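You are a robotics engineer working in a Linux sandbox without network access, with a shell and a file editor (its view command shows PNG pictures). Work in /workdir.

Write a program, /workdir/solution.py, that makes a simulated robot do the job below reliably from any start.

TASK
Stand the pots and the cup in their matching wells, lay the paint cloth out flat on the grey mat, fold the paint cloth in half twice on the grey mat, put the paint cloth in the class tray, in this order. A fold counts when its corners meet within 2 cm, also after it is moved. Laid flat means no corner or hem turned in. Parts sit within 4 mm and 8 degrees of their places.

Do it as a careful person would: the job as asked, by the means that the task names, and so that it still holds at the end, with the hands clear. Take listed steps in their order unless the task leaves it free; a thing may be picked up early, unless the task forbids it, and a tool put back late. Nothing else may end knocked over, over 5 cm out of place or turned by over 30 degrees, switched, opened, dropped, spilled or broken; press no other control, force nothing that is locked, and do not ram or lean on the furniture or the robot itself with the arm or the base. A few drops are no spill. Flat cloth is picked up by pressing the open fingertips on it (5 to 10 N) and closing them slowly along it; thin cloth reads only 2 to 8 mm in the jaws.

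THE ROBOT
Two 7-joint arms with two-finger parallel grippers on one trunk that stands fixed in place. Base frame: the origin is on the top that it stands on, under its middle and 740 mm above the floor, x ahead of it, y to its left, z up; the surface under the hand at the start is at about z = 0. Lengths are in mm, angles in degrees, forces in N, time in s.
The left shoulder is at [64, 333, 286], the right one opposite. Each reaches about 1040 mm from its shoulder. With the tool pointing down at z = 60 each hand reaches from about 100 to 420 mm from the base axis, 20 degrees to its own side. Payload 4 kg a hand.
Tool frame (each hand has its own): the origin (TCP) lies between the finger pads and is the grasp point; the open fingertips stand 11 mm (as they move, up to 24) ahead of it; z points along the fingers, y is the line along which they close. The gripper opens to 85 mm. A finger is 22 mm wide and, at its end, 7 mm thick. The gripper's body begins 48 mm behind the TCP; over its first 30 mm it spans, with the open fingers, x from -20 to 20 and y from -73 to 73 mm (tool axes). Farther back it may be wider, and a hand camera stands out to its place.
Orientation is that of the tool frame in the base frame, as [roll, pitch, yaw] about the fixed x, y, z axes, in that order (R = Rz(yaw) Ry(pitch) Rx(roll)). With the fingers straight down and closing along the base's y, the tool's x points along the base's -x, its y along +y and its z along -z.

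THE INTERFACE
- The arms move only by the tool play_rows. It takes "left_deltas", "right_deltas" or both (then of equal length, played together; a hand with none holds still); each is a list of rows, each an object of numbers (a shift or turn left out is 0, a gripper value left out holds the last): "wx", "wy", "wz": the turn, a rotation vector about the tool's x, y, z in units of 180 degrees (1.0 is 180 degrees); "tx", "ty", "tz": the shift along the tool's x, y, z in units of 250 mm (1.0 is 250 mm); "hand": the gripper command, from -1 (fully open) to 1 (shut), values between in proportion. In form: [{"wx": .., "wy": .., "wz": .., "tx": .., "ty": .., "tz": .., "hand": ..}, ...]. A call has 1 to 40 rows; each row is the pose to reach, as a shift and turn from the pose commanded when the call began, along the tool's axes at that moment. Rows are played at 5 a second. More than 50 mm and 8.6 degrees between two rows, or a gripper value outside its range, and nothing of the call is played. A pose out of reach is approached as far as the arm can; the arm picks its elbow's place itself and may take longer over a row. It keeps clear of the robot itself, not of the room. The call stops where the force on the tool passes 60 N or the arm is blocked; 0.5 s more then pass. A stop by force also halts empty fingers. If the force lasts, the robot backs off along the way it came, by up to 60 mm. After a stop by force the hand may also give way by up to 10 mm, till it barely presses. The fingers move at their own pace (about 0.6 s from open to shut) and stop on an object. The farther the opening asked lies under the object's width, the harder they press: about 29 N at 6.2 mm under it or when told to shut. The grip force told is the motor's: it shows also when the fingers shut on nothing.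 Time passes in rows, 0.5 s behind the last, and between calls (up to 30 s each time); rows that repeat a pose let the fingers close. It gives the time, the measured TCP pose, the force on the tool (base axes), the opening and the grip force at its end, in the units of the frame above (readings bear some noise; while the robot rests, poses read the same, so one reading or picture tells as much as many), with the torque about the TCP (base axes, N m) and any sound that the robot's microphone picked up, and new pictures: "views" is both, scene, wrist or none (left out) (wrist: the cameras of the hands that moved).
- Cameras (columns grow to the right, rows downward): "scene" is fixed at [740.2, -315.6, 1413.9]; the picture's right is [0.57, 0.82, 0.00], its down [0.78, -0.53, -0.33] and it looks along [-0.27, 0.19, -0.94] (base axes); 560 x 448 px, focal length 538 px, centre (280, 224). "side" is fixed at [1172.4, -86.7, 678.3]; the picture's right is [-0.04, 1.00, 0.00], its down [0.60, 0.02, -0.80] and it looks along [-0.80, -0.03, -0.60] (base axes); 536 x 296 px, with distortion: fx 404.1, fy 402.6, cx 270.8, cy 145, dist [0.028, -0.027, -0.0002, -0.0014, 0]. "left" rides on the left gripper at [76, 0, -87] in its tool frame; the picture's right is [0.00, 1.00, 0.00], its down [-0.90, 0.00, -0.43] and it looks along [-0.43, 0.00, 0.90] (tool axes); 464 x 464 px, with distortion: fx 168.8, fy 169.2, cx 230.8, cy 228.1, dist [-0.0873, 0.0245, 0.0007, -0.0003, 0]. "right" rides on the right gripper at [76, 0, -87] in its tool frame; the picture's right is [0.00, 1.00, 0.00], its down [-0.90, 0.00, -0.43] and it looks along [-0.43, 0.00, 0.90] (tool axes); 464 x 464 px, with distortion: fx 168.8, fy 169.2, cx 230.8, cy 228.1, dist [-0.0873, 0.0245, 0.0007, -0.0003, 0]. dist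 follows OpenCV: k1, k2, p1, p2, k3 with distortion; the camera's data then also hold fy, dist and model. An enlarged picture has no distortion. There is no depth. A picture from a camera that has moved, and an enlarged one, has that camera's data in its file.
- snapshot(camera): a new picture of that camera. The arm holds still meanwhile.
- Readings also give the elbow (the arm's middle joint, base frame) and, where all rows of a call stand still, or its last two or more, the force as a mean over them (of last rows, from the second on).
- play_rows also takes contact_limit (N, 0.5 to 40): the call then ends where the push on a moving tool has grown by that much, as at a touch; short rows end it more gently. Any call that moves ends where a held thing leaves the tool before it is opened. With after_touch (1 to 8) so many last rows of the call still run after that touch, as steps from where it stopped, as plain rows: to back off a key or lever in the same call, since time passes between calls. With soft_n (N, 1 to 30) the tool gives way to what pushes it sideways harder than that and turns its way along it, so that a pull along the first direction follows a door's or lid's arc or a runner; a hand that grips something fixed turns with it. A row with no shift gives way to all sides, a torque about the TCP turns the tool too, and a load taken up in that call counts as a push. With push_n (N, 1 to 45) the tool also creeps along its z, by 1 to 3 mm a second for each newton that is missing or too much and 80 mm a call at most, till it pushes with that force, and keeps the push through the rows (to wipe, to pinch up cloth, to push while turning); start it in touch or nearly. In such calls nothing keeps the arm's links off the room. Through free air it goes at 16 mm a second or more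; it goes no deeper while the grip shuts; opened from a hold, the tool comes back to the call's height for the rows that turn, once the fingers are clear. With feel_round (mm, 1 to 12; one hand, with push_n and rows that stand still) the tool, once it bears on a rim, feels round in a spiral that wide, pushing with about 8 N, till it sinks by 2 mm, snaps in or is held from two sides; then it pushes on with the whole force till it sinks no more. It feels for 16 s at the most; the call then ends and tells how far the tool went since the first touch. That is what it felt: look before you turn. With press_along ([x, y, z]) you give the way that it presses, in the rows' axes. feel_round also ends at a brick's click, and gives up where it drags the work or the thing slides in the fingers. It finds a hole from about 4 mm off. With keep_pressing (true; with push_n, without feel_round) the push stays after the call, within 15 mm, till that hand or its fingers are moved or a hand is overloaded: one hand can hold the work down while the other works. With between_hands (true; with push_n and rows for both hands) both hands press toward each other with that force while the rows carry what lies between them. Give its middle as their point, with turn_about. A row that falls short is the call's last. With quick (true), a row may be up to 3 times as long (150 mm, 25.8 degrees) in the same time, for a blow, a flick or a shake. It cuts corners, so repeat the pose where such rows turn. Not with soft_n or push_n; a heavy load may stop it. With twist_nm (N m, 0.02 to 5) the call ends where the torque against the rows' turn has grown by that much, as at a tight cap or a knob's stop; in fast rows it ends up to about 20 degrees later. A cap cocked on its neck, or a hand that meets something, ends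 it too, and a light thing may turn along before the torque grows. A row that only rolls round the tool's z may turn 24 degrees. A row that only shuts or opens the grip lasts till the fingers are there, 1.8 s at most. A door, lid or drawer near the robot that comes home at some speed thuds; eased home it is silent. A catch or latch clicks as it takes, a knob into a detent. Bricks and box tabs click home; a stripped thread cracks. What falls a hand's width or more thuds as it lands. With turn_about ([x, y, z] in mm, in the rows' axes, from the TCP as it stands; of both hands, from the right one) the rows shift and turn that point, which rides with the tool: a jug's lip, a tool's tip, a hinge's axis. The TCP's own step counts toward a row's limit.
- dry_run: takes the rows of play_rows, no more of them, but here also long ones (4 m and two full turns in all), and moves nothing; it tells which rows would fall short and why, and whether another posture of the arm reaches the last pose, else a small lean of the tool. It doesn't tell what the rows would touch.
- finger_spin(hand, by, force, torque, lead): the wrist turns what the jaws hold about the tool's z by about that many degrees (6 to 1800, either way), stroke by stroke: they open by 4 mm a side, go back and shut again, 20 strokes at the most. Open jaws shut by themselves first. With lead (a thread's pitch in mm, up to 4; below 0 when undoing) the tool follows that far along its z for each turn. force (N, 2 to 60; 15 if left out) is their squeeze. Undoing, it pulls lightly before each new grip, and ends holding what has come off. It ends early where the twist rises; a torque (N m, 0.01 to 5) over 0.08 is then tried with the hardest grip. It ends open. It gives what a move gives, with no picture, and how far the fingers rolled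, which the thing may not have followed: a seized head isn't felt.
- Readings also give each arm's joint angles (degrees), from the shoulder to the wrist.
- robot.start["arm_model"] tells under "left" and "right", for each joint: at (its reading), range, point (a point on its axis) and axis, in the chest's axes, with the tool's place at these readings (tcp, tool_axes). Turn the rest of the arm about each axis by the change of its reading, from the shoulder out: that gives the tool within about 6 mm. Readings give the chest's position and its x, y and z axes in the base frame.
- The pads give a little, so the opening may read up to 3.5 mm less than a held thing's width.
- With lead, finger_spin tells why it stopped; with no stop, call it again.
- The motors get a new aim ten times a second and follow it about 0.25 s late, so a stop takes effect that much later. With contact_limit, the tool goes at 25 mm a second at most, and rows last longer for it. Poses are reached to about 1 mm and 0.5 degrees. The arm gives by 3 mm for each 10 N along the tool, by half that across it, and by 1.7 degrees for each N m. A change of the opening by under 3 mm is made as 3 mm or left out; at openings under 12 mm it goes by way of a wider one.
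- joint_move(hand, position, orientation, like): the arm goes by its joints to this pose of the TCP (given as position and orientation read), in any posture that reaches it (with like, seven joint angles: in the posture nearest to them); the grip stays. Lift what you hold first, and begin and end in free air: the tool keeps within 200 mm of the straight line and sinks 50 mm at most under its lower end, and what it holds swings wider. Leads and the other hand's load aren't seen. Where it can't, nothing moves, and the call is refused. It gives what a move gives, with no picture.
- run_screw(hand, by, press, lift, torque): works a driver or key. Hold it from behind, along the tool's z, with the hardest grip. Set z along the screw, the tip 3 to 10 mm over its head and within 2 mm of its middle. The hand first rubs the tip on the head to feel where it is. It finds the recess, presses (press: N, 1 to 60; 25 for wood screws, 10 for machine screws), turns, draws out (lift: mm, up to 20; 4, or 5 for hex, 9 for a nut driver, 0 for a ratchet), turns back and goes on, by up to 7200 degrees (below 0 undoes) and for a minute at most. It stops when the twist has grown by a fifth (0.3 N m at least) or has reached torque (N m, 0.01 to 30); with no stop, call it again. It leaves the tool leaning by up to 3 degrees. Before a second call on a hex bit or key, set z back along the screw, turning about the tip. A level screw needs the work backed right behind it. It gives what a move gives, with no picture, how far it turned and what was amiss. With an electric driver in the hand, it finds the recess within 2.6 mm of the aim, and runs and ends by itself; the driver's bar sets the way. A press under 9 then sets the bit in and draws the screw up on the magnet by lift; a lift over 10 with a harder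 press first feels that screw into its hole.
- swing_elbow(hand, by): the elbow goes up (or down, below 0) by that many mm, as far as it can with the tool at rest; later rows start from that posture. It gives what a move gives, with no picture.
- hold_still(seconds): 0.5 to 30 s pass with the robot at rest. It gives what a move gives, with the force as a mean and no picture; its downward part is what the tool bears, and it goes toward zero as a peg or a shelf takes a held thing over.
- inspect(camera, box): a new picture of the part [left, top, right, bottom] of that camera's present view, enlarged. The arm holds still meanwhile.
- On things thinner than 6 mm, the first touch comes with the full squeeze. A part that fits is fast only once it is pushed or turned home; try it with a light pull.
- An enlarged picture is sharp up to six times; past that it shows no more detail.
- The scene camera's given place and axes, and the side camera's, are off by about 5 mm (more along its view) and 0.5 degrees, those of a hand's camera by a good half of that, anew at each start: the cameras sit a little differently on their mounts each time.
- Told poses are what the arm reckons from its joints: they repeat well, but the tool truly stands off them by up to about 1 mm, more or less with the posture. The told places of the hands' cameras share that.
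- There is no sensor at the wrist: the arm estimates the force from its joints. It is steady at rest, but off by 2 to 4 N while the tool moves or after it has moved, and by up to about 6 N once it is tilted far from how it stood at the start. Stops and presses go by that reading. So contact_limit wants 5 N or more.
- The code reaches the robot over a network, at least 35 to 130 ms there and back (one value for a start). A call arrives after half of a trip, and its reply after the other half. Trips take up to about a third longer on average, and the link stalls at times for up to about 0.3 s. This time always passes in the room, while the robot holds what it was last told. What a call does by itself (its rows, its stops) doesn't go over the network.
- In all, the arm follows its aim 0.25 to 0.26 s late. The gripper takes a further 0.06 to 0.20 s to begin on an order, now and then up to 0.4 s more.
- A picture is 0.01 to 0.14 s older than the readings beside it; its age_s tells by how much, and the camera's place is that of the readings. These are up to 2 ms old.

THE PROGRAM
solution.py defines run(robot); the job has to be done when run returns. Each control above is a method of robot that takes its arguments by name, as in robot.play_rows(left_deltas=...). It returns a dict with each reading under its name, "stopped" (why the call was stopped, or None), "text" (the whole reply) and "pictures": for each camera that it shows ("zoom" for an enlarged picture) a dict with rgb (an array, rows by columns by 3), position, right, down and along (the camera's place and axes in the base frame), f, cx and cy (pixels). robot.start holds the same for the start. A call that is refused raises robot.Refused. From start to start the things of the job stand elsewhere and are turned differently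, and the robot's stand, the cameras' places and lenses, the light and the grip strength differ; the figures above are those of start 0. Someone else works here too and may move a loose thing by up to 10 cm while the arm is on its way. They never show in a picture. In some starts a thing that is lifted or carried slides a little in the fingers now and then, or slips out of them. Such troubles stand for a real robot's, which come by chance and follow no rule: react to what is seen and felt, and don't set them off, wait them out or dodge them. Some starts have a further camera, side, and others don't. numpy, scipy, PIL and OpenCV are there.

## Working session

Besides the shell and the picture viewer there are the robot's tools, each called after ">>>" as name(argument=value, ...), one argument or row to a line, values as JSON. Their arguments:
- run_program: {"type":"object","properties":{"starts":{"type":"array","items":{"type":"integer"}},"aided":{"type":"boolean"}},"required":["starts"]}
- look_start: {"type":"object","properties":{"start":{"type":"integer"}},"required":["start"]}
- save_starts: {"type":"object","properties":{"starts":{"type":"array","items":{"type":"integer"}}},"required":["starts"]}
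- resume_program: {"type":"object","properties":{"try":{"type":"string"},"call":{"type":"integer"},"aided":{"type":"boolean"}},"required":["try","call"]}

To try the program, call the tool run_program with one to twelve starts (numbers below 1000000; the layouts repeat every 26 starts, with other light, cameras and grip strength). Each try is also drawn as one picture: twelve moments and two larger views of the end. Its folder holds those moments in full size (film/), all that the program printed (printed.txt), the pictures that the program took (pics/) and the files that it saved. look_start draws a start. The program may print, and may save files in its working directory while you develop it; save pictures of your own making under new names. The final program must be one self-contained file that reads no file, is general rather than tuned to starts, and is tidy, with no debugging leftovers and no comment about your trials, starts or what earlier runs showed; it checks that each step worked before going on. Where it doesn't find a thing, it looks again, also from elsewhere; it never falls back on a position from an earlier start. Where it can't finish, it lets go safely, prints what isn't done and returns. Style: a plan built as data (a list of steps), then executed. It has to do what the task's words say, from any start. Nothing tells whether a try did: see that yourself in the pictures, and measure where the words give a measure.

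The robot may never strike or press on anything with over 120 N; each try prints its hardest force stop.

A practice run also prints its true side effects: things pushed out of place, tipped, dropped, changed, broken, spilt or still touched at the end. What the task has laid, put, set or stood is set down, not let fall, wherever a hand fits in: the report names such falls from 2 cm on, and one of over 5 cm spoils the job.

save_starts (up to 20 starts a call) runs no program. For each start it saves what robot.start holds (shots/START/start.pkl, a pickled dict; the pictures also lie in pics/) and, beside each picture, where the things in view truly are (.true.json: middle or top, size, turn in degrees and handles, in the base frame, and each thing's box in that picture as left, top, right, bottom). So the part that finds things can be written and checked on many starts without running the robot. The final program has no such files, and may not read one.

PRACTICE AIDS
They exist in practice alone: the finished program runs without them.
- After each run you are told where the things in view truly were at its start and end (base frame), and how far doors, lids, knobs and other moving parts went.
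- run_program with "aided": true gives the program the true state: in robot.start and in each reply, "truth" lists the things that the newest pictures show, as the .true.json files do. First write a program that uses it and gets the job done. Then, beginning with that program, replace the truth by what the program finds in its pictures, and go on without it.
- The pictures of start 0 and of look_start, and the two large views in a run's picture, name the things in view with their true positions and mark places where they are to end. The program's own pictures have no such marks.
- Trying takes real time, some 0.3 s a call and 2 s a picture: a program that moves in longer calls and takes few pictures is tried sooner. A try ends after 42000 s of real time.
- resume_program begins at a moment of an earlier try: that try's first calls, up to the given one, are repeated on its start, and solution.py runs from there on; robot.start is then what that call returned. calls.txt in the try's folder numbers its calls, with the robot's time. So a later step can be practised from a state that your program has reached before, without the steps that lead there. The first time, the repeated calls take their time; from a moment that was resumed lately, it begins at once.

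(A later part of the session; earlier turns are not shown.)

View /workdir/v/a.png

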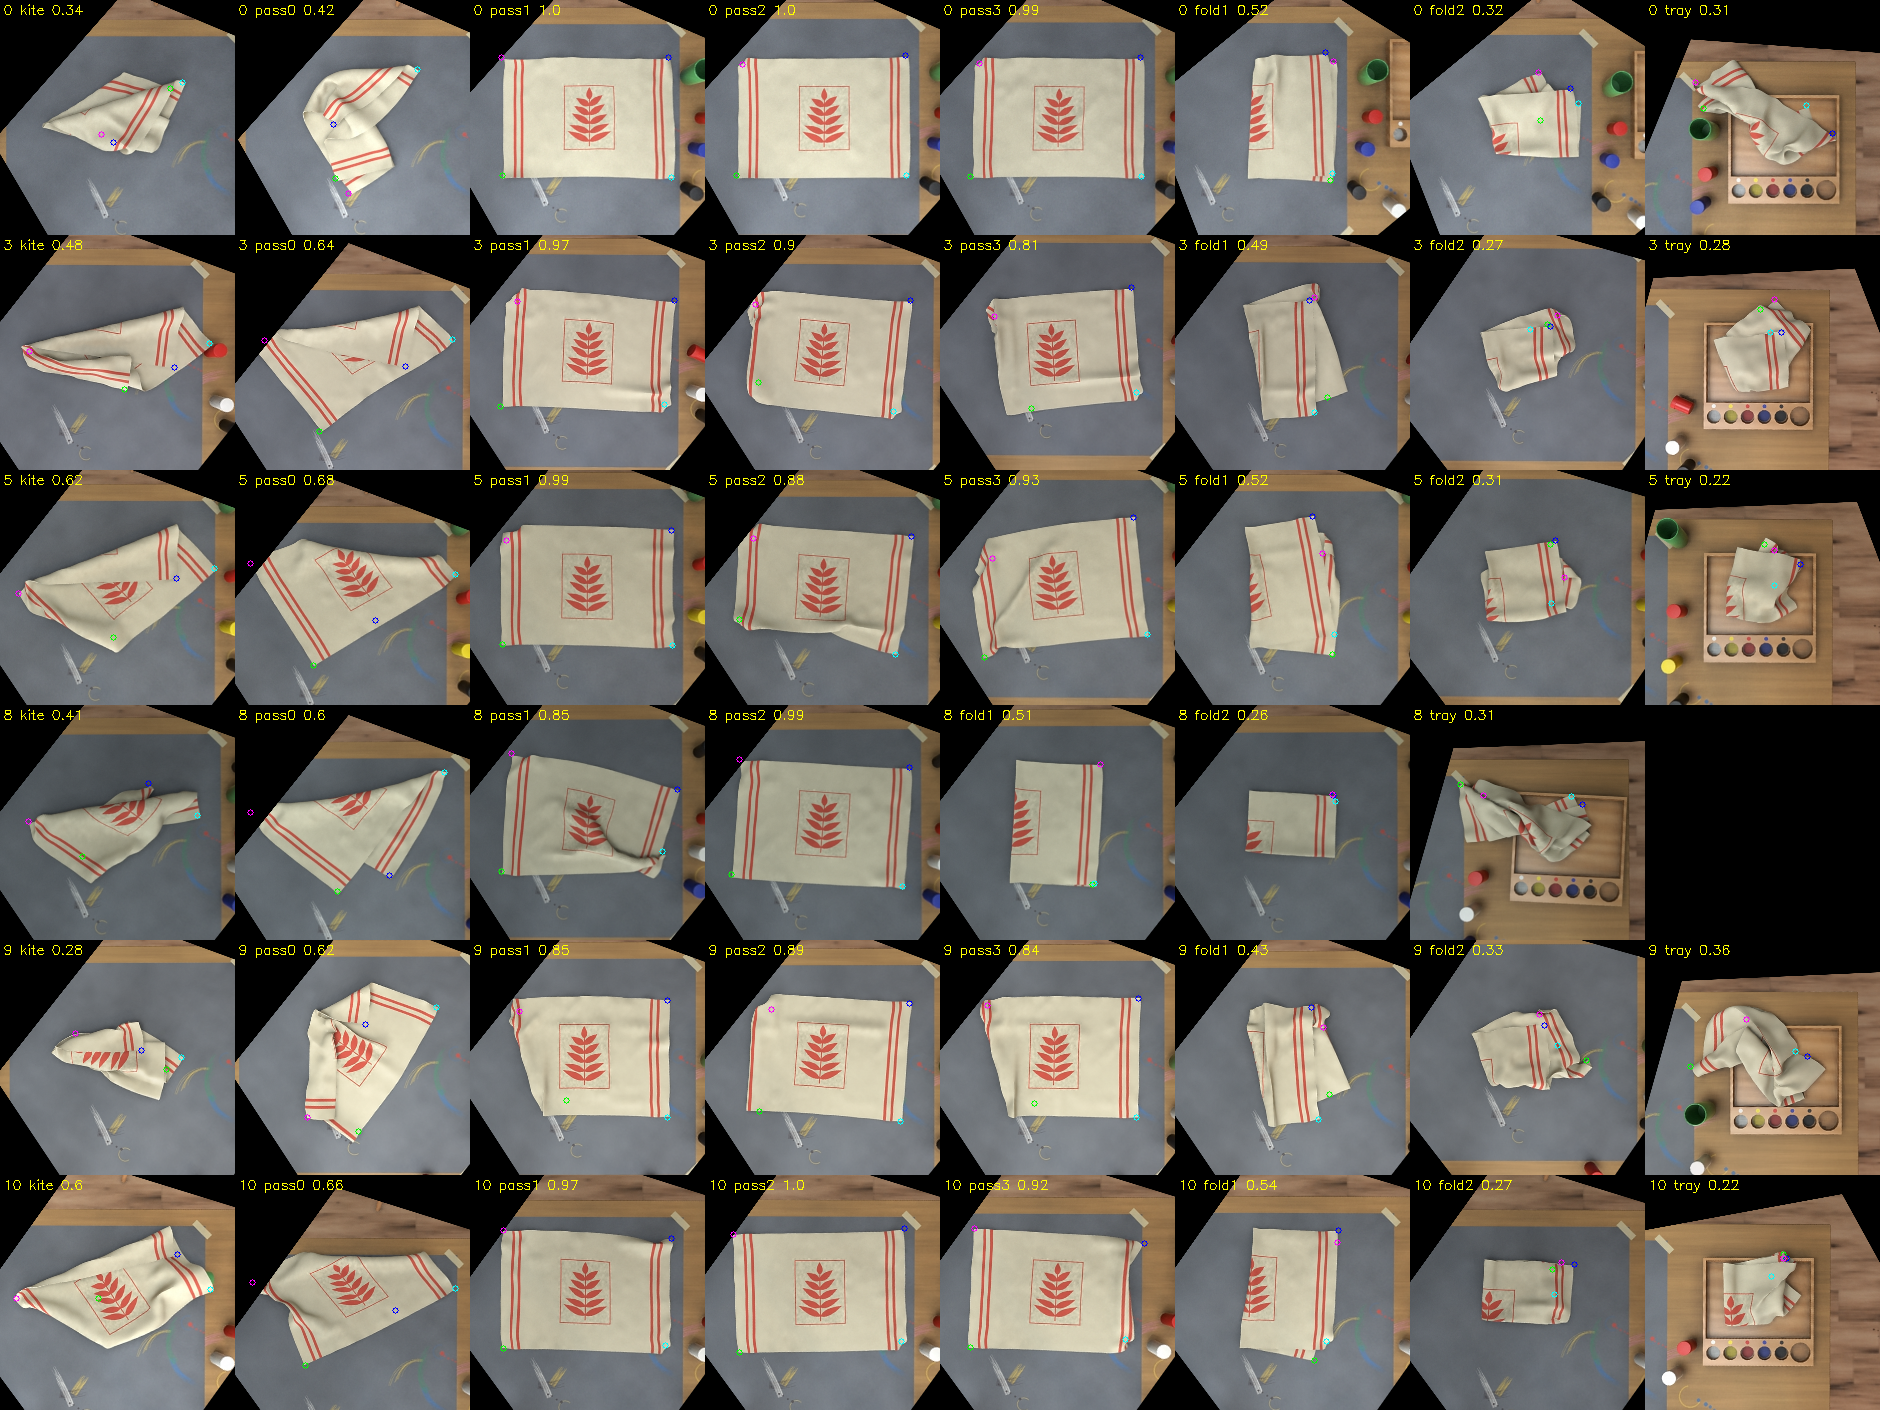

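```bash
cd /workdir; ls; ls src; wc -l src/*
```

```text
build.sh
cl.sh
dev.py
fake.py
lg.py
looks.py
mont.py
pics
pin.py
runs
shots
solution.py
src
start0
sum.sh
t1.py
t10.py
t2.py
t3.py
t4.py
t5.py
t6.py
t7.py
t8.py
t9.py
tile.py
v
a_motion.py
b_camera.py
c_rigid.py
d_pots.py
e1.py
e2.py
e3.py
e4.py
e5.py
e6.py
e7.py
e8.py
e9.py
f_hands.py
old_c_rigid.txt
old_d_pots.txt
old_f_hands.txt
x_base.py
x_dev.py
   249 src/a_motion.py
   121 src/b_camera.py
   239 src/c_rigid.py
   436 src/d_pots.py
    18 src/e1.py
    14 src/e2.py
    15 src/e3.py
     8 src/e4.py
   102 src/e5.py
    68 src/e6.py
   105 src/e7.py
    79 src/e8.py
   130 src/e9.py
   190 src/f_hands.py
   167 src/old_c_rigid.txt
   293 src/old_d_pots.txt
   151 src/old_f_hands.txt
    61 src/x_base.py
    22 src/x_dev.py
  2468 total
```

```bash
cd /workdir; cat src/a_motion.py src/b_camera.py
```

```text
import collections
import copy
import functools
import itertools
import math

import cv2
import numpy as np
from scipy import ndimage, optimize
from scipy.spatial.transform import Rotation

HANDS = ("left", "right")
SHOULDER = {"left": np.array([60.0, 330.0, 286.0]), "right": np.array([60.0, -330.0, 286.0])}
UPPER_ARM, FOREARM, WRIST_TO_TCP = 421.0, 314.0, 309.5
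FINGERS_DOWN = np.diag([-1.0, 1.0, -1.0])
FULL_GAP = 85.0
ROWS_PER_S = 5


def norm(v):
    return float(np.linalg.norm(v))


def unit(v):
    v = np.asarray(v, float)
    return v / max(norm(v), 1e-9)


def heading(v):
    return math.degrees(math.atan2(v[1], v[0]))


def along(degrees):
    return np.array([math.cos(math.radians(degrees)), math.sin(math.radians(degrees))])


def wrap(degrees):
    return (degrees + 180.0) % 360.0 - 180.0


def at(xy, z):
    return np.array([xy[0], xy[1], z], float)


def tip_ahead(gap):
    """How far the fingertips stand ahead of the TCP at this opening."""
    return 24.3 - 57.2 * (1 - math.sqrt(1 - (gap / 114.3 - 0.09) ** 2))


class Pose:
    """A tool pose: the fingers point down, turned by yaw, then leant over.

    At yaw 0 the jaws close along y and the camera is on the -x side. Yaw is not wrapped, so
    that it also tells how the wrist is wound. lean is a level vector in degrees that points
    to where the wrist leans."""

    def __init__(self, p, yaw, lean=(0.0, 0.0)):
        self.p, self.yaw, self.lean = np.array(p, float), float(yaw), np.array(lean, float)

    @property
    def axes(self):
        tilt = Rotation.from_rotvec([-self.lean[1], self.lean[0], 0.0], degrees=True)
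        return (tilt * Rotation.from_euler("z", self.yaw, degrees=True)).as_matrix() @ FINGERS_DOWN

    def but(self, p=None, z=None, yaw=None, lean=None):
        p = self.p if p is None else p
        return Pose(p if z is None else at(p, z), self.yaw if yaw is None else yaw,
                    self.lean if lean is None else lean)

    def shifted(self, by):
        return self.but(p=self.p + by)

    def toward(self, other, share):
        return Pose(self.p + (other.p - self.p) * share, self.yaw + (other.yaw - self.yaw) * share,
                    self.lean + (other.lean - self.lean) * share)


def azimuth(hand, pose):
    return heading(pose.p - WRIST_TO_TCP * pose.axes[:, 2] - SHOULDER[hand])


def wound(hand, pose):
    """The same pose, with the winding of the yaw that the wrist's range allows."""
    base = azimuth(hand, pose)
    return pose.but(yaw=base + (pose.yaw - base) % 360.0)


def posture(hand, pose):
    """Joint angles with the elbow up, and the degrees to spare at the tightest joint."""
    axes = pose.axes
    tool = axes[:, 2]
    reach = pose.p - WRIST_TO_TCP * tool - SHOULDER[hand]
    span = norm(reach)
    cosine = (span ** 2 - UPPER_ARM ** 2 - FOREARM ** 2) / (2 * UPPER_ARM * FOREARM)
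    if abs(cosine) >= 1:
        return None, -abs(span - 490.0) / 5
    elbow = math.acos(cosine)
    shoulder = math.acos(reach[2] / span) - math.atan2(FOREARM * math.sin(elbow), UPPER_ARM + FOREARM * cosine)
    out = unit(at(reach, 0))
    side = np.cross([0, 0, 1], out)
    fore = out * math.sin(shoulder + elbow) + at((0, 0), math.cos(shoulder + elbow))
    hinge = unit(np.cross(fore, tool))
    twist = math.degrees(math.atan2(np.cross(side, hinge) @ fore, side @ hinge))
    bend = math.degrees(math.acos(np.clip(fore @ tool, -1, 1)))
    roll = math.degrees(math.atan2(np.cross(hinge, -axes[:, 1]) @ tool, -hinge @ axes[:, 1]))
    expected = heading(out) + 180.0 - pose.yaw
    roll = expected + wrap(roll - expected)
    sign = 1 if hand == "left" else -1
    joints = [-sign * heading(out), math.degrees(shoulder), 0.0, math.degrees(elbow), sign * twist, bend, sign * roll]
    spare = min(145 - joints[3], joints[3] - 12, 117 - bend, bend, 175 - abs(roll), 175 - abs(twist))
    return joints, spare


def swing(hand, start, end):
    """Poses from start to end that take the wrist round the arm's base, with the lean turning along."""
    def polar(pose):
        wrist = (pose.p - WRIST_TO_TCP * pose.axes[:, 2] - SHOULDER[hand])[:2]
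        lean = [pose.lean @ along(pose.yaw), pose.lean @ along(pose.yaw + 90)]
        return np.array([norm(wrist), heading(wrist), pose.p[2], pose.yaw, *lean])

    a, b = polar(start), polar(end)
    count = 1 + int(max(abs(b[1] - a[1]) / 15, abs(b[3] - a[3]) / 40))
    poses = []
    for k in range(1, count + 1):
        radius, bearing, z, yaw, ahead, aside = a + (b - a) * k / count
        pose = Pose((0, 0, 0), yaw, ahead * along(yaw) + aside * along(yaw + 90))
        wrist = SHOULDER[hand][:2] + radius * along(bearing)
        poses.append(pose.but(p=wrist + WRIST_TO_TCP * pose.axes[:2, 2], z=z))
    return poses


class Trouble(Exception):
    """A step that can't be done."""


class Rig:
    """Moves the two arms through poses in the base frame."""

    def __init__(self, robot):
        self.robot = robot
        self.now = robot.start
        self.aim = {}
        self.mount = {hand: np.zeros(6) for hand in HANDS}

    def call(self, name, **arguments):
        reply = getattr(self.robot, name)(**arguments)
        if "left_position" in reply:
            self.now = reply
        return reply

    def pose(self, hand):
        axes = Rotation.from_euler("xyz", self.now[hand + "_orientation"], degrees=True).as_matrix()
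        up = -axes[:, 2]
        pose = Pose(self.now[hand + "_position"], 0.0, unit(up[:2]) * math.degrees(math.acos(min(up[2], 1.0))))
        yaw = heading((pose.axes @ FINGERS_DOWN).T @ -axes[:, 0])
        roll = self.now[hand + "_joint angles"][6] * (1 if hand == "left" else -1)
        expected = azimuth(hand, pose.but(yaw=yaw)) + 180.0 - roll
        return pose.but(yaw=expected + wrap(yaw - expected))

    def gap(self, hand):
        return self.now[hand + "_finger_gap"]

    def origin(self, hand):
        """The commanded pose: the reading, unless the hand was left pressing on something."""
        return self.aim.get(hand) or self.pose(hand)

    def rows(self, hand, track):
        start = self.origin(hand)
        back = start.axes.T
        rows = []
        for pose, gap in track:
            shift = back @ (pose.p - start.p) / 250.0
            turn = Rotation.from_matrix(back @ pose.axes).as_rotvec() / math.pi
            row = dict(zip(("tx", "ty", "tz", "wx", "wy", "wz"), map(float, [*shift, *turn])))
            if gap is not None:
                row["hand"] = float(np.clip(1 - 2 * gap / FULL_GAP, -1, 1))
            rows.append(row)
        return rows

    def play(self, tracks, pressing=False, **options):
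        """Plays a (pose, gap) for each row; returns why it was stopped, or None."""
        for first in range(0, len(next(iter(tracks.values()))), 40):
            parts = {hand: track[first:first + 40] for hand, track in tracks.items()}
            reply = self.call("play_rows", **{h + "_deltas": self.rows(h, t) for h, t in parts.items()}, **options)
            for hand, part in parts.items():
                self.aim[hand] = part[-1][0] if pressing and not reply["stopped"] else None
            trace(self, tracks)  #D
            if reply["stopped"]:
                return reply["stopped"]
        return None

    def tracks(self, ways, speed, gap=None, turn_rate=40.0):
        """Rows through each hand's list of poses, with the hands in step."""
        here = {hand: self.origin(hand) for hand in ways}
        tracks = {hand: [] for hand in ways}
        for stage in zip(*ways.values()):
            goal = dict(zip(ways, stage))
            seconds = max(max(norm(goal[h].p - here[h].p) / speed,
                              math.hypot(goal[h].yaw - here[h].yaw, norm(goal[h].lean - here[h].lean)) / turn_rate)
                          for h in ways)
            count = max(1, math.ceil(seconds * ROWS_PER_S))
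            for hand in ways:
                tracks[hand] += [(here[hand].toward(goal[hand], (k + 1) / count), gap) for k in range(count)]
            here = goal
        return tracks

    def move(self, ways, speed=220.0, gap=None, rest=0, **options):
        ways = {hand: way if isinstance(way, list) else [way] for hand, way in ways.items()}
        tracks = self.tracks(ways, speed, gap)
        return self.play({hand: track + track[-1:] * rest for hand, track in tracks.items()}, **options)

    def jump(self, hand, pose, like=None):
        """Goes by the joints to a pose, with the elbow up."""
        self.call("joint_move", hand=hand, position=[float(v) for v in pose.p],
                  orientation=[float(v) for v in Rotation.from_matrix(pose.axes).as_euler("xyz", degrees=True)],
                  like=[float(v) for v in (like or posture(hand, pose)[0])])
        self.aim[hand] = None

    def reset_elbow(self, hand, pose):
        """If the elbow has wandered to the side, goes to a pose in free air with it up again."""
        if abs(self.now[hand + "_joint angles"][2]) < 22:
            return False
        here = self.pose(hand)
        self.move({hand: here.but(z=max(here.p[2], 220))})
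        try:
            self.jump(hand, pose)
        except self.robot.Refused as why:
            log("   jump refused", why)  #D
            return False
        trace(self, [hand], "elbow")  #D
        return True

    def reachable(self, ways):
        """Whether the robot itself finds every pose of these ways in reach and clear of its body."""
        rows = {hand + "_deltas": self.rows(hand, [(pose, None) for pose in way]) for hand, way in ways.items()}
        try:
            text = self.call("dry_run", **rows)["text"]
            log("   dry:", text[:150])  #D
            return "fall short" not in text
        except self.robot.Refused as why:
            log("   dry refused", why)  #D
            return False

    def view(self, camera):
        """The camera's picture from the last call, or else a new one."""
        picture = (self.now.get("pictures") or {}).get(camera)
        picture = picture or self.call("snapshot", camera=camera)["pictures"][camera]
        return View(picture, self.gap(camera)).remounted(self.mount[camera]) if camera in HANDS else View(picture)


WOOD = np.array([166.0, 136.0, 97.0])


def ramp(value, zero, one):
    return np.clip((value - zero) / (one - zero), 0.0, 1.0)


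class View:
    """One picture with its camera."""

    def __init__(self, picture, gap=None):
        self.rgb = np.asarray(picture["rgb"]).astype(np.float32)
        self.position = np.array(picture["position"], float)
        self.axes = np.array([picture["right"], picture["down"], picture["along"]], float)
        self.focal = np.array([picture["f"], picture.get("fy") or picture["f"]], float)
        self.centre = np.array([picture["cx"], picture["cy"]], float)
        self.dist = np.array(picture["dist"] if picture.get("dist") is not None else np.zeros(5), float)
        self.clear = np.ones(self.rgb.shape[:2], np.float32)
        if gap is not None:
            self.clear[self.fingers(gap)] = 0

    def fingers(self, gap):
        """The part of a hand camera's picture that its own gripper covers at this opening."""
        rows, columns = np.indices(self.rgb.shape[:2])
        across = np.abs(columns - self.centre[0]) / self.focal[0]
        pad = gap / 252.0
        edge = np.interp(across, (pad - 0.03, pad - 0.02, pad + 0.11, pad + 0.25, pad + 0.5, 1.4),
                         (0.6, 0.08, 0.08, 0.31, 0.35, 0.85))
        return (rows - self.centre[1]) / self.focal[1] > edge

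    def remounted(self, error):
        """This view with the camera shifted (mm) and turned (degrees) along its own axes."""
        view = copy.copy(self)
        view.position = self.position + error[:3] @ self.axes
        view.axes = Rotation.from_rotvec(error[3:], degrees=True).as_matrix().T @ self.axes
        return view

    def pixels(self, points):
        """Where points of the base frame show; far outside for points behind the camera."""
        local = (np.asarray(points, float) - self.position) @ self.axes.T
        depth = np.maximum(local[..., 2], 1e-3)
        x, y = local[..., 0] / depth, local[..., 1] / depth
        r2 = np.minimum(x * x + y * y, 9.0)
        k1, k2, p1, p2, k3 = self.dist
        radial = 1 + r2 * (k1 + r2 * (k2 + r2 * k3))
        bent = np.stack([x * radial + 2 * p1 * x * y + p2 * (r2 + 2 * x * x),
                         y * radial + p1 * (r2 + 2 * y * y) + 2 * p2 * x * y], -1)
        return np.clip(bent * self.focal + self.centre - 0.5, -5000, 5000)

    def sample(self, image, points):
        """The image's values at a two-dimensional array of points, 0 where they don't show."""
        pixels = self.pixels(points).astype(np.float32)
        return cv2.remap(image, pixels[..., 0], pixels[..., 1], cv2.INTER_LINEAR, borderValue=0)

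    def shade(self):
        return np.log(self.rgb + 20.0)

    def tones(self):
        """Logarithms of red and of blue over green, and of the brightness, balanced on the wood."""
        rgb = cv2.GaussianBlur(self.rgb, (0, 0), 0.6) + 6.0
        table = Grid((0, -500), (620, 300), 8.0).points()
        seen = self.sample(rgb, table)[self.sample(self.clear, table) > 0.99]
        red, blue = seen[:, 0] / seen[:, 1], seen[:, 2] / seen[:, 1]
        wood = seen[(red > 1.08) & (red < 1.45) & (blue > 0.55) & (blue < 0.83)]
        if len(wood) > 100:
            rgb = rgb * ((WOOD + 6.0) / np.median(wood, axis=0)).astype(np.float32)
        r, g, b = np.log(rgb).transpose(2, 0, 1)
        return r - g, b - g, g - np.float32(math.log(WOOD[1] + 6.0))

    def paints(self):
        """For each paint, how much each pixel looks like it."""
        red, blue, light = self.tones
        level = np.clip(128 + 80 * light * self.clear, 0, 255).astype(np.uint8)
        light = light - np.clip((cv2.medianBlur(level, 121) - np.float32(128)) / 80, -0.6, 0.3)
        plain = ramp(np.abs(red), 0.17, 0.10) * ramp(blue, -0.24, -0.15) * ramp(blue, 0.30, 0.20)
        dull = ramp(red, -0.17, -0.10) * ramp(red, 0.40, 0.30) * ramp(blue, -0.48, -0.38) * ramp(blue, 0.30, 0.20)
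        return {"white": plain * ramp(blue, -0.13, -0.07) * ramp(light, 0.12, 0.32),
                "black": np.maximum(plain * ramp(light, -0.15, -0.30), dull * ramp(light, -0.55, -0.80)),
                "yellow": ramp(red, 0.26, 0.16) * ramp(red, -0.20, -0.12) * ramp(blue + red, -0.30, -0.44),
                "red": ramp(red, 0.48, 0.70),
                "blue": ramp(blue, 0.22, 0.42),
                "green": ramp(red, -0.12, -0.25) * ramp(blue, -0.02, -0.12),
                "teal": ramp(red, -0.35, -0.55) * ramp(blue, -0.15, -0.08) * ramp(blue, 0.35, 0.25),
                "beige": (ramp(red, 0.15, 0.10) * ramp(red, -0.06, -0.02) * ramp(blue, -0.06, -0.10)
                          * ramp(blue, -0.45, -0.38))}


class Grid:
    """A level raster in the base frame: rows run along x, columns along y."""

    def __init__(self, low, high, step):
        self.low, self.step = np.array(low, float), step
        self.x, self.y = np.meshgrid(np.arange(low[0], high[0], step), np.arange(low[1], high[1], step), indexing="ij")

    @classmethod
    def around(cls, centre, radius, step):
        return cls(np.asarray(centre)[:2] - radius, np.asarray(centre)[:2] + radius, step)

    def points(self, z=0.0):
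        return np.stack([self.x, self.y, np.full(self.x.shape, float(z))], -1)

    def place(self, cells):
        return self.low + np.asarray(cells, float) * self.step

    def cell(self, xy):
        return (np.asarray(xy, float)[..., :2] - self.low) / self.step

    def peak(self, score):
        cell = np.unravel_index(np.argmax(score), score.shape)
        return self.place(cell), float(score[cell])

    def ring_mean(self, image, outer, inner=-1.0):
        reach = int(outer / self.step)
        distance = np.hypot(*np.mgrid[-reach:reach + 1, -reach:reach + 1]) * self.step
        kernel = ((distance <= outer) & (distance > inner)).astype(np.float32)
        return cv2.filter2D(image, -1, kernel / kernel.sum(), borderType=cv2.BORDER_CONSTANT)
```

```bash
cd /workdir; cat src/f_hands.py src/x_dev.py src/e9*
```

```text
LONG, SHORT = 390.0, 270.0
DIAGONAL = math.hypot(LONG, SHORT)
TIP = tip_ahead(0)
PINCH_GAP, PINCH_PRESS = 44.0, 2.0
Pinch = collections.namedtuple("Pinch", "xy across top")


def tip_pose(point, yaw, lean):
    pose = Pose((0, 0, 0), yaw, lean)
    return pose.but(p=point - TIP * pose.axes[:, 2])


def tip_of(pose):
    return pose.p + TIP * pose.axes[:, 2]


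def pressed(pose, gap, depth):
    """The pose with the fingertips, at this opening, that much lower than the shut ones were."""
    return pose.shifted((TIP - tip_ahead(gap)) * pose.axes[:, 2] - depth * UP)


def easy(hand, pose):
    """Whether the arm reaches the pose with room to move on in any direction."""
    joints, spare = posture(hand, pose)
    return spare > 9 and joints[3] > 38


def eased(hand, point, yaw, apart=(0.0, 0.0)):
    """The pose with the fingertips at a point that leans as little as the arm's joints allow, or None.

    An upright upper arm lets the elbow wander, so that is worth some more lean."""
    outward, found = unit(point[:2] - SHOULDER[hand][:2]), None
    for lean in sorted(range(-72, 49, 6), key=abs):
        pose = tip_pose(point, yaw, apart + lean * outward)
        if found and abs(lean) > norm(found.lean - apart) + 20:
            break
        if easy(hand, pose):
            if posture(hand, pose)[0][1] > 5:
                return pose
            found = found or pose
    return found


def raised(hand, pose, height=110.0):
    """The pose with the fingertips lifted to at least this height."""
    tip = tip_of(pose)
    return pose if tip[2] > height else eased(hand, at(tip, height), pose.yaw, pose.lean) or pose.but(z=height + TIP)


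def pinch_pose(hand, pinch, yaw, apart=(0.0, 0.0)):
    """The pose in which both fingertips bear on the cloth alike, or None."""
    least = apart @ along(yaw)
    for tilt in sorted(range(-42, 43, 6), key=lambda tilt: abs(tilt - least)):
        point = at(pinch.xy, pinch.top + 11 * abs(math.sin(math.radians(tilt))))
        pose = wound(hand, tip_pose(point, yaw, tilt * along(yaw)))
        if easy(hand, pose) and clearance(pose, PINCH_GAP, ROBOT_POSTS) > 10:
            return pose
    return None


def leans_apart(points):
    """How each of two hands that work close together leans away from the other."""
    if len(points) < 2:
        return [np.zeros(2)]
    between = (points[0] - points[1])[:2]
    lean = unit(between) * np.clip((230 - norm(between)) / 6, 0, 20)
    return [lean, -lean]


def follow(starts, paths):
    """Each hand's poses along its path of (fingertip point, turn since the start), or None."""
    ways = {hand: [] for hand in starts}
    for stage in zip(*paths):
        for hand, (point, turn), apart in zip(starts, stage, leans_apart([point for point, _ in stage])):
            ways[hand].append(eased(hand, point, starts[hand].yaw + turn, apart))
            if ways[hand][-1] is None:
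                return None
    return ways


def drape(end, way, hang, floor=0.0):
    """Fingertip points that lay hanging cloth down behind the hand. They begin flatly, to sweep its tail back."""
    rest = hang - 35
    steps = [(112 + 1.03 * rest, hang + 20)] + [(12 + 1.03 * z, z) for z in (rest, (rest + 10) / 2, 10)] + [(0, 4)]
    return [at(end - way * back, floor + z) for back, z in steps]


class ClothHands:
    """Pinches cloth with one hand or both, carries it and lets it go."""

    def __init__(self, rig):
        self.rig = rig
        self.gap = PINCH_GAP

    def approach(self, poses):
        """Ways to just over these poses, with an idle hand going out of the way."""
        ways = {}
        for hand in HANDS:
            here = self.rig.pose(hand)
            goal = poses[hand].shifted(45 * UP) if hand in poses else PARK[hand]
            if hand in poses or norm(here.p - goal.p) > 30:
                lifted = raised(hand, here)
                ways[hand] = [lifted] + swing(hand, lifted, raised(hand, goal)) + [goal]
        count = max(map(len, ways.values()))
        return {hand: way[:-1] + way[-1:] * (count + 1 - len(way)) for hand, way in ways.items()}

    def plan(self, choices, hands=HANDS):
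        """The easiest of the choices (cost, pinches, paths, note) that the robot can play, or None."""
        options = []
        for cost, pinches, paths, note in choices:
            aparts = leans_apart([pinch.xy for pinch in pinches])
            for order in itertools.permutations(hands, len(pinches)):
                for sides in itertools.product((-90, 90), repeat=len(pinches)):
                    poses = {hand: pinch_pose(hand, pinch, pinch.across + side, apart)
                             for hand, pinch, side, apart in zip(order, pinches, sides, aparts)}
                    ways = None if None in poses.values() else follow(poses, paths)
                    if ways:
                        strain = self.strain({hand: [poses[hand]] + ways[hand] for hand in poses})
                        options.append((cost + strain, poses, ways, dict(zip(order, pinches)), note))
        for cost, poses, ways, pinches, note in sorted(options, key=lambda option: option[0])[:10]:
            log("  plan", round(cost), note, {h: (round(p.yaw), p.lean.round().tolist()) for h, p in poses.items()})  #D
            count = len(next(iter(ways.values()))) + 1
            if self.rig.reachable({hand: way + ([poses[hand]] + ways[hand] if hand in poses else way[-1:] * count)
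                                   for hand, way in self.approach(poses).items()}):
                return poses, ways, pinches, note
        return None

    def strain(self, ways):
        """What speaks against these ways: leans, far turns of the wrists, and hands or arms in each other's way."""
        cost = 0.0
        for hand, way in ways.items():
            cost += norm(way[0].lean) + np.mean([norm(pose.lean) for pose in way]) + norm(way[-1].lean)
            cost += 0.05 * abs(way[0].yaw - self.rig.pose(hand).yaw)
            cost += 0.6 * max(max(-pose.p[1] * np.sign(SHOULDER[hand][1]) + 0.3 * pose.p[2] for pose in way) - 300, 0)
            cost += 0.3 * max(max(abs(pose.yaw - azimuth(hand, pose) - 180) for pose in way) - 120, 0)
        if len(ways) == 2:
            pairs = list(zip(ways["left"], ways["right"]))
            cost += 0.5 * max(max(right.p[1] - left.p[1] + 40 for left, right in pairs), 0)
            cameras = [norm(left.p - right.p + (left.axes - right.axes) @ CAMERA_ON_TOOL) for left, right in pairs]
            cost += 0.3 * max(max(min(norm(pairs[0][0].p - pairs[0][1].p), 250) + 100 - apart
                                  for apart in cameras), 0) * (norm(pairs[0][0].p - pairs[0][1].p) < 270)
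        return cost

    def pinch(self, poses, slides=None):
        """Presses the open fingertips on the cloth and closes them along it.

        A hand with a slide moves that way as it closes, so that the finger on that side stays put."""
        rig, wide = self.rig, self.gap
        rig.move(self.approach(poses), gap=wide)
        rig.move({hand: pressed(pose, wide, -10) for hand, pose in poses.items()}, speed=120, gap=wide)
        steps = [(wide, depth) for depth in (-5, -1, PINCH_PRESS, PINCH_PRESS)]
        steps += [(gap, PINCH_PRESS) for gap in (*np.linspace(wide, 13, round(wide / 7))[1:], 0)] + [(0, 0.5)]
        tracks = {}
        for hand, pose in poses.items():
            slide = at(slides[hand], 0) / 2 if slides else np.zeros(3)
            tracks[hand] = [(pressed(pose, gap, depth).shifted(slide * (wide - gap)), gap) for gap, depth in steps]
        rig.play(tracks, pressing=True)
        log("PINCH", wide, {h: rig.gap(h) for h in poses})  #D

    def holding(self, hands):
        return all(self.rig.gap(hand) > 0.35 for hand in hands)

    def stretch(self, limit):
        """Moves the hands apart till the cloth between them is taut; returns their distance."""
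        rig = self.rig
        here = {hand: rig.pose(hand) for hand in HANDS}
        between = tip_of(here["left"]) - tip_of(here["right"])
        step = unit(between) * (limit - norm(between)) / 2
        rig.move({"left": here["left"].shifted(step), "right": here["right"].shifted(-step)}, speed=25, contact_limit=6)
        return norm(tip_of(rig.pose("left")) - tip_of(rig.pose("right")))

    def spread(self, outward):
        """Opens the fingers along the table while each hand moves outward, which draws its pleat flat."""
        steps = [(0, -4, -2), (0, -6, 1.2), (13, 0, 1.2), (22, 6, 1.2), (31, 12, 1.2), (40, 18, 1.2), (48, 26, 1.2),
                 (48, 32, 1.2), (48, 32, -6), (48, 32, -40)]
        tracks = {}
        for hand, way in outward.items():
            here = self.rig.pose(hand)
            axes = here.axes
            tracks[hand] = [(pressed(here, gap, depth + tip_of(here)[2] - 11 * abs(axes[2, 0]) - gap / 2 * abs(axes[2, 1]))
                             .shifted(at(way * out, 0)), gap) for gap, out, depth in steps]
        self.rig.play(tracks)

    def release(self, hands, forward=(0.0, 0.0)):
        """Opens the fingers and tips the pleat over to the front."""
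        here = {hand: self.rig.pose(hand) for hand in hands}
        moves = [(0, 0, 20), (0, 0, 40), (0, 0, 45), (8, 8, 45), (14, 25, 45), (14, 60, 45)]
        self.rig.play({hand: [(pose.shifted(at(np.multiply(forward, away), up)), gap) for away, up, gap in moves]
                       for hand, pose in here.items()})
import time
T0 = time.time()
def log(*a):
    with open('log.txt', 'a') as f: print(*a, file=f)
def thing(r, name):
    return [t for t in (r.get('truth') or []) if t['name'].startswith(name)]
def true_xy(g, v):
    t = thing(g.now, v.paint + ' ')
    return t[0]['centre'] if t else ''
def trace(g, hands, tag=''):
    L = g.now; g.n = getattr(g, 'n', 0) + 1
    log(f"     .{tag} t={L['t']} R{time.time()-T0:.0f}", *[f"{h[0]}:{L[h+'_position']} F{[round(v) for v in L[h+'_ft_force']]} g{L[h+'_finger_gap']} q{[round(v) for v in L[h+'_joint angles']]}".replace(', ',',') for h in hands], ' '.join(L.get('pictures') or {}))
    for l in L['text'].split('\n'):
        if not l.startswith(('t:', 'left_', 'right_', 'chest', 'left joints', 'right joints')): log('       !', l[:220])
def truth(g, r=None, quiet=False):
    t = thing(r or g.now, 'paint cloth')
    if not t:
        t = thing(g.call('snapshot', camera='scene'), 'paint cloth')
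    if t:
        t = t[0]; g.open = t.get('lies_open')
        if not quiet: log('  TRUE cloth', {k: v for k, v in t.items() if k not in ('name', 'box', 'corners')})
        return np.array(t['own_corners']), np.array(t['centre'])
import os, re
INSET = 34.0
def look(g, xy, tag, zoom=True):
    yaw = heading(np.asarray(xy[:2]) - SHOULDER['right'][:2]) + 180
    for lean in range(0, -41, -5):
        pose = Pose((0, 0, 0), yaw, lean * along(yaw + 180)); pose = pose.but(p=at(xy, 450) - pose.axes @ CAMERA_ON_TOOL)
        if posture('right', pose)[1] > 9: break
    here = {h: g.pose(h) for h in HANDS}
    ways = {}
    for h, goal in (('left', PARK['left'].but(yaw=180)), ('right', pose)):
        ways[h] = [raised(h, here[h]), goal]
    g.move(ways, gap=85, rest=1, views='wrist')
    log('LOOK', tag, g.now['t'])
    C, m = truth(g)
    if zoom: g.call('inspect', camera='right', box=[112, 20, 352, 260])
    if time.time() - T0 > 3300: raise Trouble('time')
    for h in HANDS:
        if abs(g.now[h + '_joint angles'][2]) > 40: g.reset_elbow(h, g.pose(h))
    return C[:, :2], m

def one_hand(g, H, mat, corner, inward):
    choices = []
    for dev, pull in itertools.product((0, -25, 25), (0, 110, 220, 330)):
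      for way, ex in ((90, 190), (90, 140), (-90, 230), (0, 210), (45, 200), (135, 200)):
        d = along(way); end = np.array([440, mat[1]]) + d * ex
        xy = corner + INSET * along(inward + dev / 2); q = xy + 22 * along(inward + dev)
        t = wrap(way + 180 - inward - dev); step = pull * unit(mat - q)
        choices.append((abs(dev) * 0.3 + 0.1 * abs(t) + (way != 90) * 20 + (ex == 140) * 8 + pull * 0.03, [Pinch(xy, inward + dev, 0)],
                        [[(at(q, 40), 0), (at(q + step / 3, 220), 0), (at(q + step, 445), t / 2)] + [(p, t) for p in drape(end, d, 425)]], way))
    poses, ways, P, way = H.plan(choices, ['right']) or H.plan(choices, ['left'])
    H.pinch(poses, {h: along(p.across) for h, p in P.items()})
    g.move({h: w[:4] for h, w in ways.items()}, rest=3); g.move({h: w[4:] for h, w in ways.items()}, speed=150)
    H.spread({h: along(way) for h in poses})

def two_hand(g, H, mat, pinches, body, guess):
    a, b = pinches[0].xy, pinches[1].xy
    if a[1] < b[1]: pinches = pinches[::-1]; a, b = b, a
    y0 = np.clip(0, mat[1] - 50, mat[1] + 50)
    turn = wrap(90 - heading(a - b)); span = min(norm(a - b) - 44, guess[0])
    turns = [wrap(-90 - pinches[0].across), wrap(90 - pinches[1].across)]
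    ways_ = [0, 180] if body is None else [180 if along(heading(body) + turn)[0] > 0 else 0]
    choices = []
    for way in ways_:
        d = along(way); end = np.array([435, y0]) + d * (guess[1] / 2 - 6); mid = drape(end, d, guess[1])
        paths = []
        for p, s, t in zip(pinches, (1, -1), turns):
            q = p.xy + 22 * along(p.across); o = np.array([0, s * span / 2, 0])
            paths.append([(at(q, 35), 0), (at((q + (mid[0] + o)[:2]) / 2, guess[1] * 0.75), t / 2), (mid[0] + o, t)] + [(m + (0, s * guess[0] / 2, 0), t) for m in mid])
        choices.append((0, pinches, paths, way))
    poses, ways, P, way = H.plan(choices)
    H.pinch(poses, {h: along(p.across) for h, p in P.items()})
    g.move({h: w[:1] for h, w in ways.items()}, speed=100)
    if not H.holding(HANDS):
        log('MISSED'); g.move({h: g.pose(h).shifted(-28 * UP) for h in HANDS}); H.release(HANDS); return False
    g.move({h: w[1:3] for h, w in ways.items()}, speed=170, rest=1, views='wrist'); truth(g)
    span = H.stretch(guess[0] + 50); log('SPAN', span, guess)
    span -= 8; d = along(way); end = np.array([435, y0]) + d * (guess[1] / 2 - 6)
    ways = follow({h: g.pose(h) for h in HANDS}, [[(p + (0, s * span / 2, 0), 0) for p in drape(end, d, guess[1])] for s in (1, -1)])
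    g.move(ways, speed=140, rest=1, views='wrist'); truth(g)
    H.spread({'left': along(90), 'right': along(-90)})
    return True

def hem_pinches(a, b, inside):
    e = unit(b - a); n = np.array([-e[1], e[0]]); n *= np.sign(n @ (inside[:2] - a))
    return [Pinch(a + e * INSET + n * 12, heading(e), 0), Pinch(b - e * INSET + n * 12, heading(-e), 0)], n

def midfold(g, H, a, b, across, half, centres, insets, top, dirs=(1, -1)):
    e = unit(b - a); P = [Pinch(a + e * insets[0], heading(across), top), Pinch(b - e * insets[1], heading(across), top)]
    mid = (a + b) / 2; choices = []; hang = half - 22
    for s in dirs:
      for centre in centres:
        d = across * s; end = centre + d * (half / 2 - 20)
        choices.append((0, P, [[(at(p.xy, 30), 0), (at(p.xy, hang + 20), 0)] + [(q + at(p.xy - mid, 0), 0) for q in drape(end, d, hang)] for p in P], d))
    poses, ways, P, d = H.plan(choices)
    H.pinch(poses)
    g.move({h: w[:1] for h, w in ways.items()}, speed=80, views='wrist'); truth(g)
    g.move({h: w[1:3] for h, w in ways.items()}, speed=140, rest=3, views='wrist'); truth(g)
    g.move({h: w[3:] for h, w in ways.items()}, speed=110, views='wrist'); truth(g)
    H.release(poses, d)
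    return d, [tip_of(w[-1])[:2] for w in ways.values()]

def run(robot):
    g = Rig(robot); H = ClothHands(g); log(os.getcwd())
    S = int(re.search(r'start(\d+)', os.getcwd())[1])
    mat = np.array(thing(robot.start, 'grey mat')[0]['top'])[:2]
    try:
        C, m = truth(g); C = C[:, :2]
        g.reset_elbow('left', PARK['left']); g.reset_elbow('right', PARK['right'].but(yaw=170))
        one_hand(g, H, mat, C[3], heading(m[:2] - C[3]))
        for _ in range(2):
            C, m = look(g, (430, mat[1] - 30), 'kite')
            d = unit(C[1] - C[3])
            if two_hand(g, H, mat, [Pinch(C[3] + INSET * d, heading(d), 0), Pinch(C[1] - INSET * d, heading(-d), 0)], None, (370, 215)): break
        last = None
        for k in range(4):
            C, m = look(g, (430, mat[1] - 40), 'pass%d' % k)
            if k >= 2 and thing(g.now, 'paint cloth') is not None and g.open >= 0.96 and min(norm(C[0] - C[2]), norm(C[1] - C[3])) > 460: break
            pairs = sorted([(0, 1), (2, 3)], key=lambda p: -norm(C[p[0]] - C[p[1]]) + 100 * (p == last))
            i, j = pairs[0]
            P, n = hem_pinches(C[i], C[j], m)
            if k == 3: break
            if two_hand(g, H, mat, P, n, (290, 252)): last = (i, j)
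        u = unit(C[0] + C[3] - C[1] - C[2]); m = C.mean(0)
        H.gap = (44, 38, 50)[S % 3]
        cs = [np.array([435, y]) for y in (mat[1] - 140, mat[1] - 80, mat[1] - 20)]
        d, ends = midfold(g, H, (C[0] + C[1]) / 2, (C[2] + C[3]) / 2, u, 195, cs, (13, 13), 0)
        C, m = look(g, np.mean(ends, 0) - d * 75, 'fold1')
        log('MISMATCH1', round(norm(C[0] - C[1])), round(norm(C[2] - C[3])))
        v = unit(C[2] + C[3] - C[0] - C[1]); a = C.mean(0); b = np.mean(ends, 0) + d * 18
        H.gap = (46, 56)[S % 2]
        d2, ends = midfold(g, H, a, b, v * -np.sign(v[0]), 135, [np.array([x, (a + b)[1] / 2]) for x in (400, 440)], (14, 16), 1, (1,))
        C, m = look(g, np.mean(ends, 0) - d2 * 45, 'fold2')
        log('MISMATCH2', round(max(norm(p - q) for p in C for q in C)))
        a = np.mean(ends, 0) + d2 * (18 - 14); e = unit(ends[0] - ends[1])
        tray = mat + (85, -482); end = tray + (27 - 67 + 18, 0); choices = []
        H.gap = (44, 60)[S // 2 % 2]
        for turn in (wrap(180 - heading(d2)), wrap(180 - heading(d2)) - 360, wrap(180 - heading(d2)) + 360):
            lay = drape(end, along(180), 122, 8)
            choices.append((abs(turn) * 0.1, [Pinch(a, heading(e), 2)], [[(at(a, 30), 0), (at(a - 60 * d2, 165), 0), (at((a + lay[0][:2]) / 2, 170), turn / 2), (lay[0] + 20 * UP, turn)] + [(q, turn) for q in lay]], turn))
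        poses, ways, P, _ = H.plan(choices, ['right'])
        H.pinch(poses)
        g.move({h: w[:1] for h, w in ways.items()}, speed=80, views='wrist'); truth(g)
        g.move({h: w[1:5] for h, w in ways.items()}, speed=130, rest=3, views='wrist'); truth(g)
        g.move({h: w[5:] for h, w in ways.items()}, speed=90, views='wrist'); truth(g)
        here = g.pose('right')
        g.play({'right': [(pressed(here, q, p), q) for q, p in ((0, 3), (13, 3), (22, 3), (32, 3), (42, 3), (H.gap + 6, 3), (H.gap + 6, -5), (H.gap + 6, -45))]})
        C, m = look(g, tray, 'tray')
        log('MISMATCH3', round(max(norm(p - q) for p in C for q in C)))
    except Exception as e:
        import traceback; log(traceback.format_exc())
```

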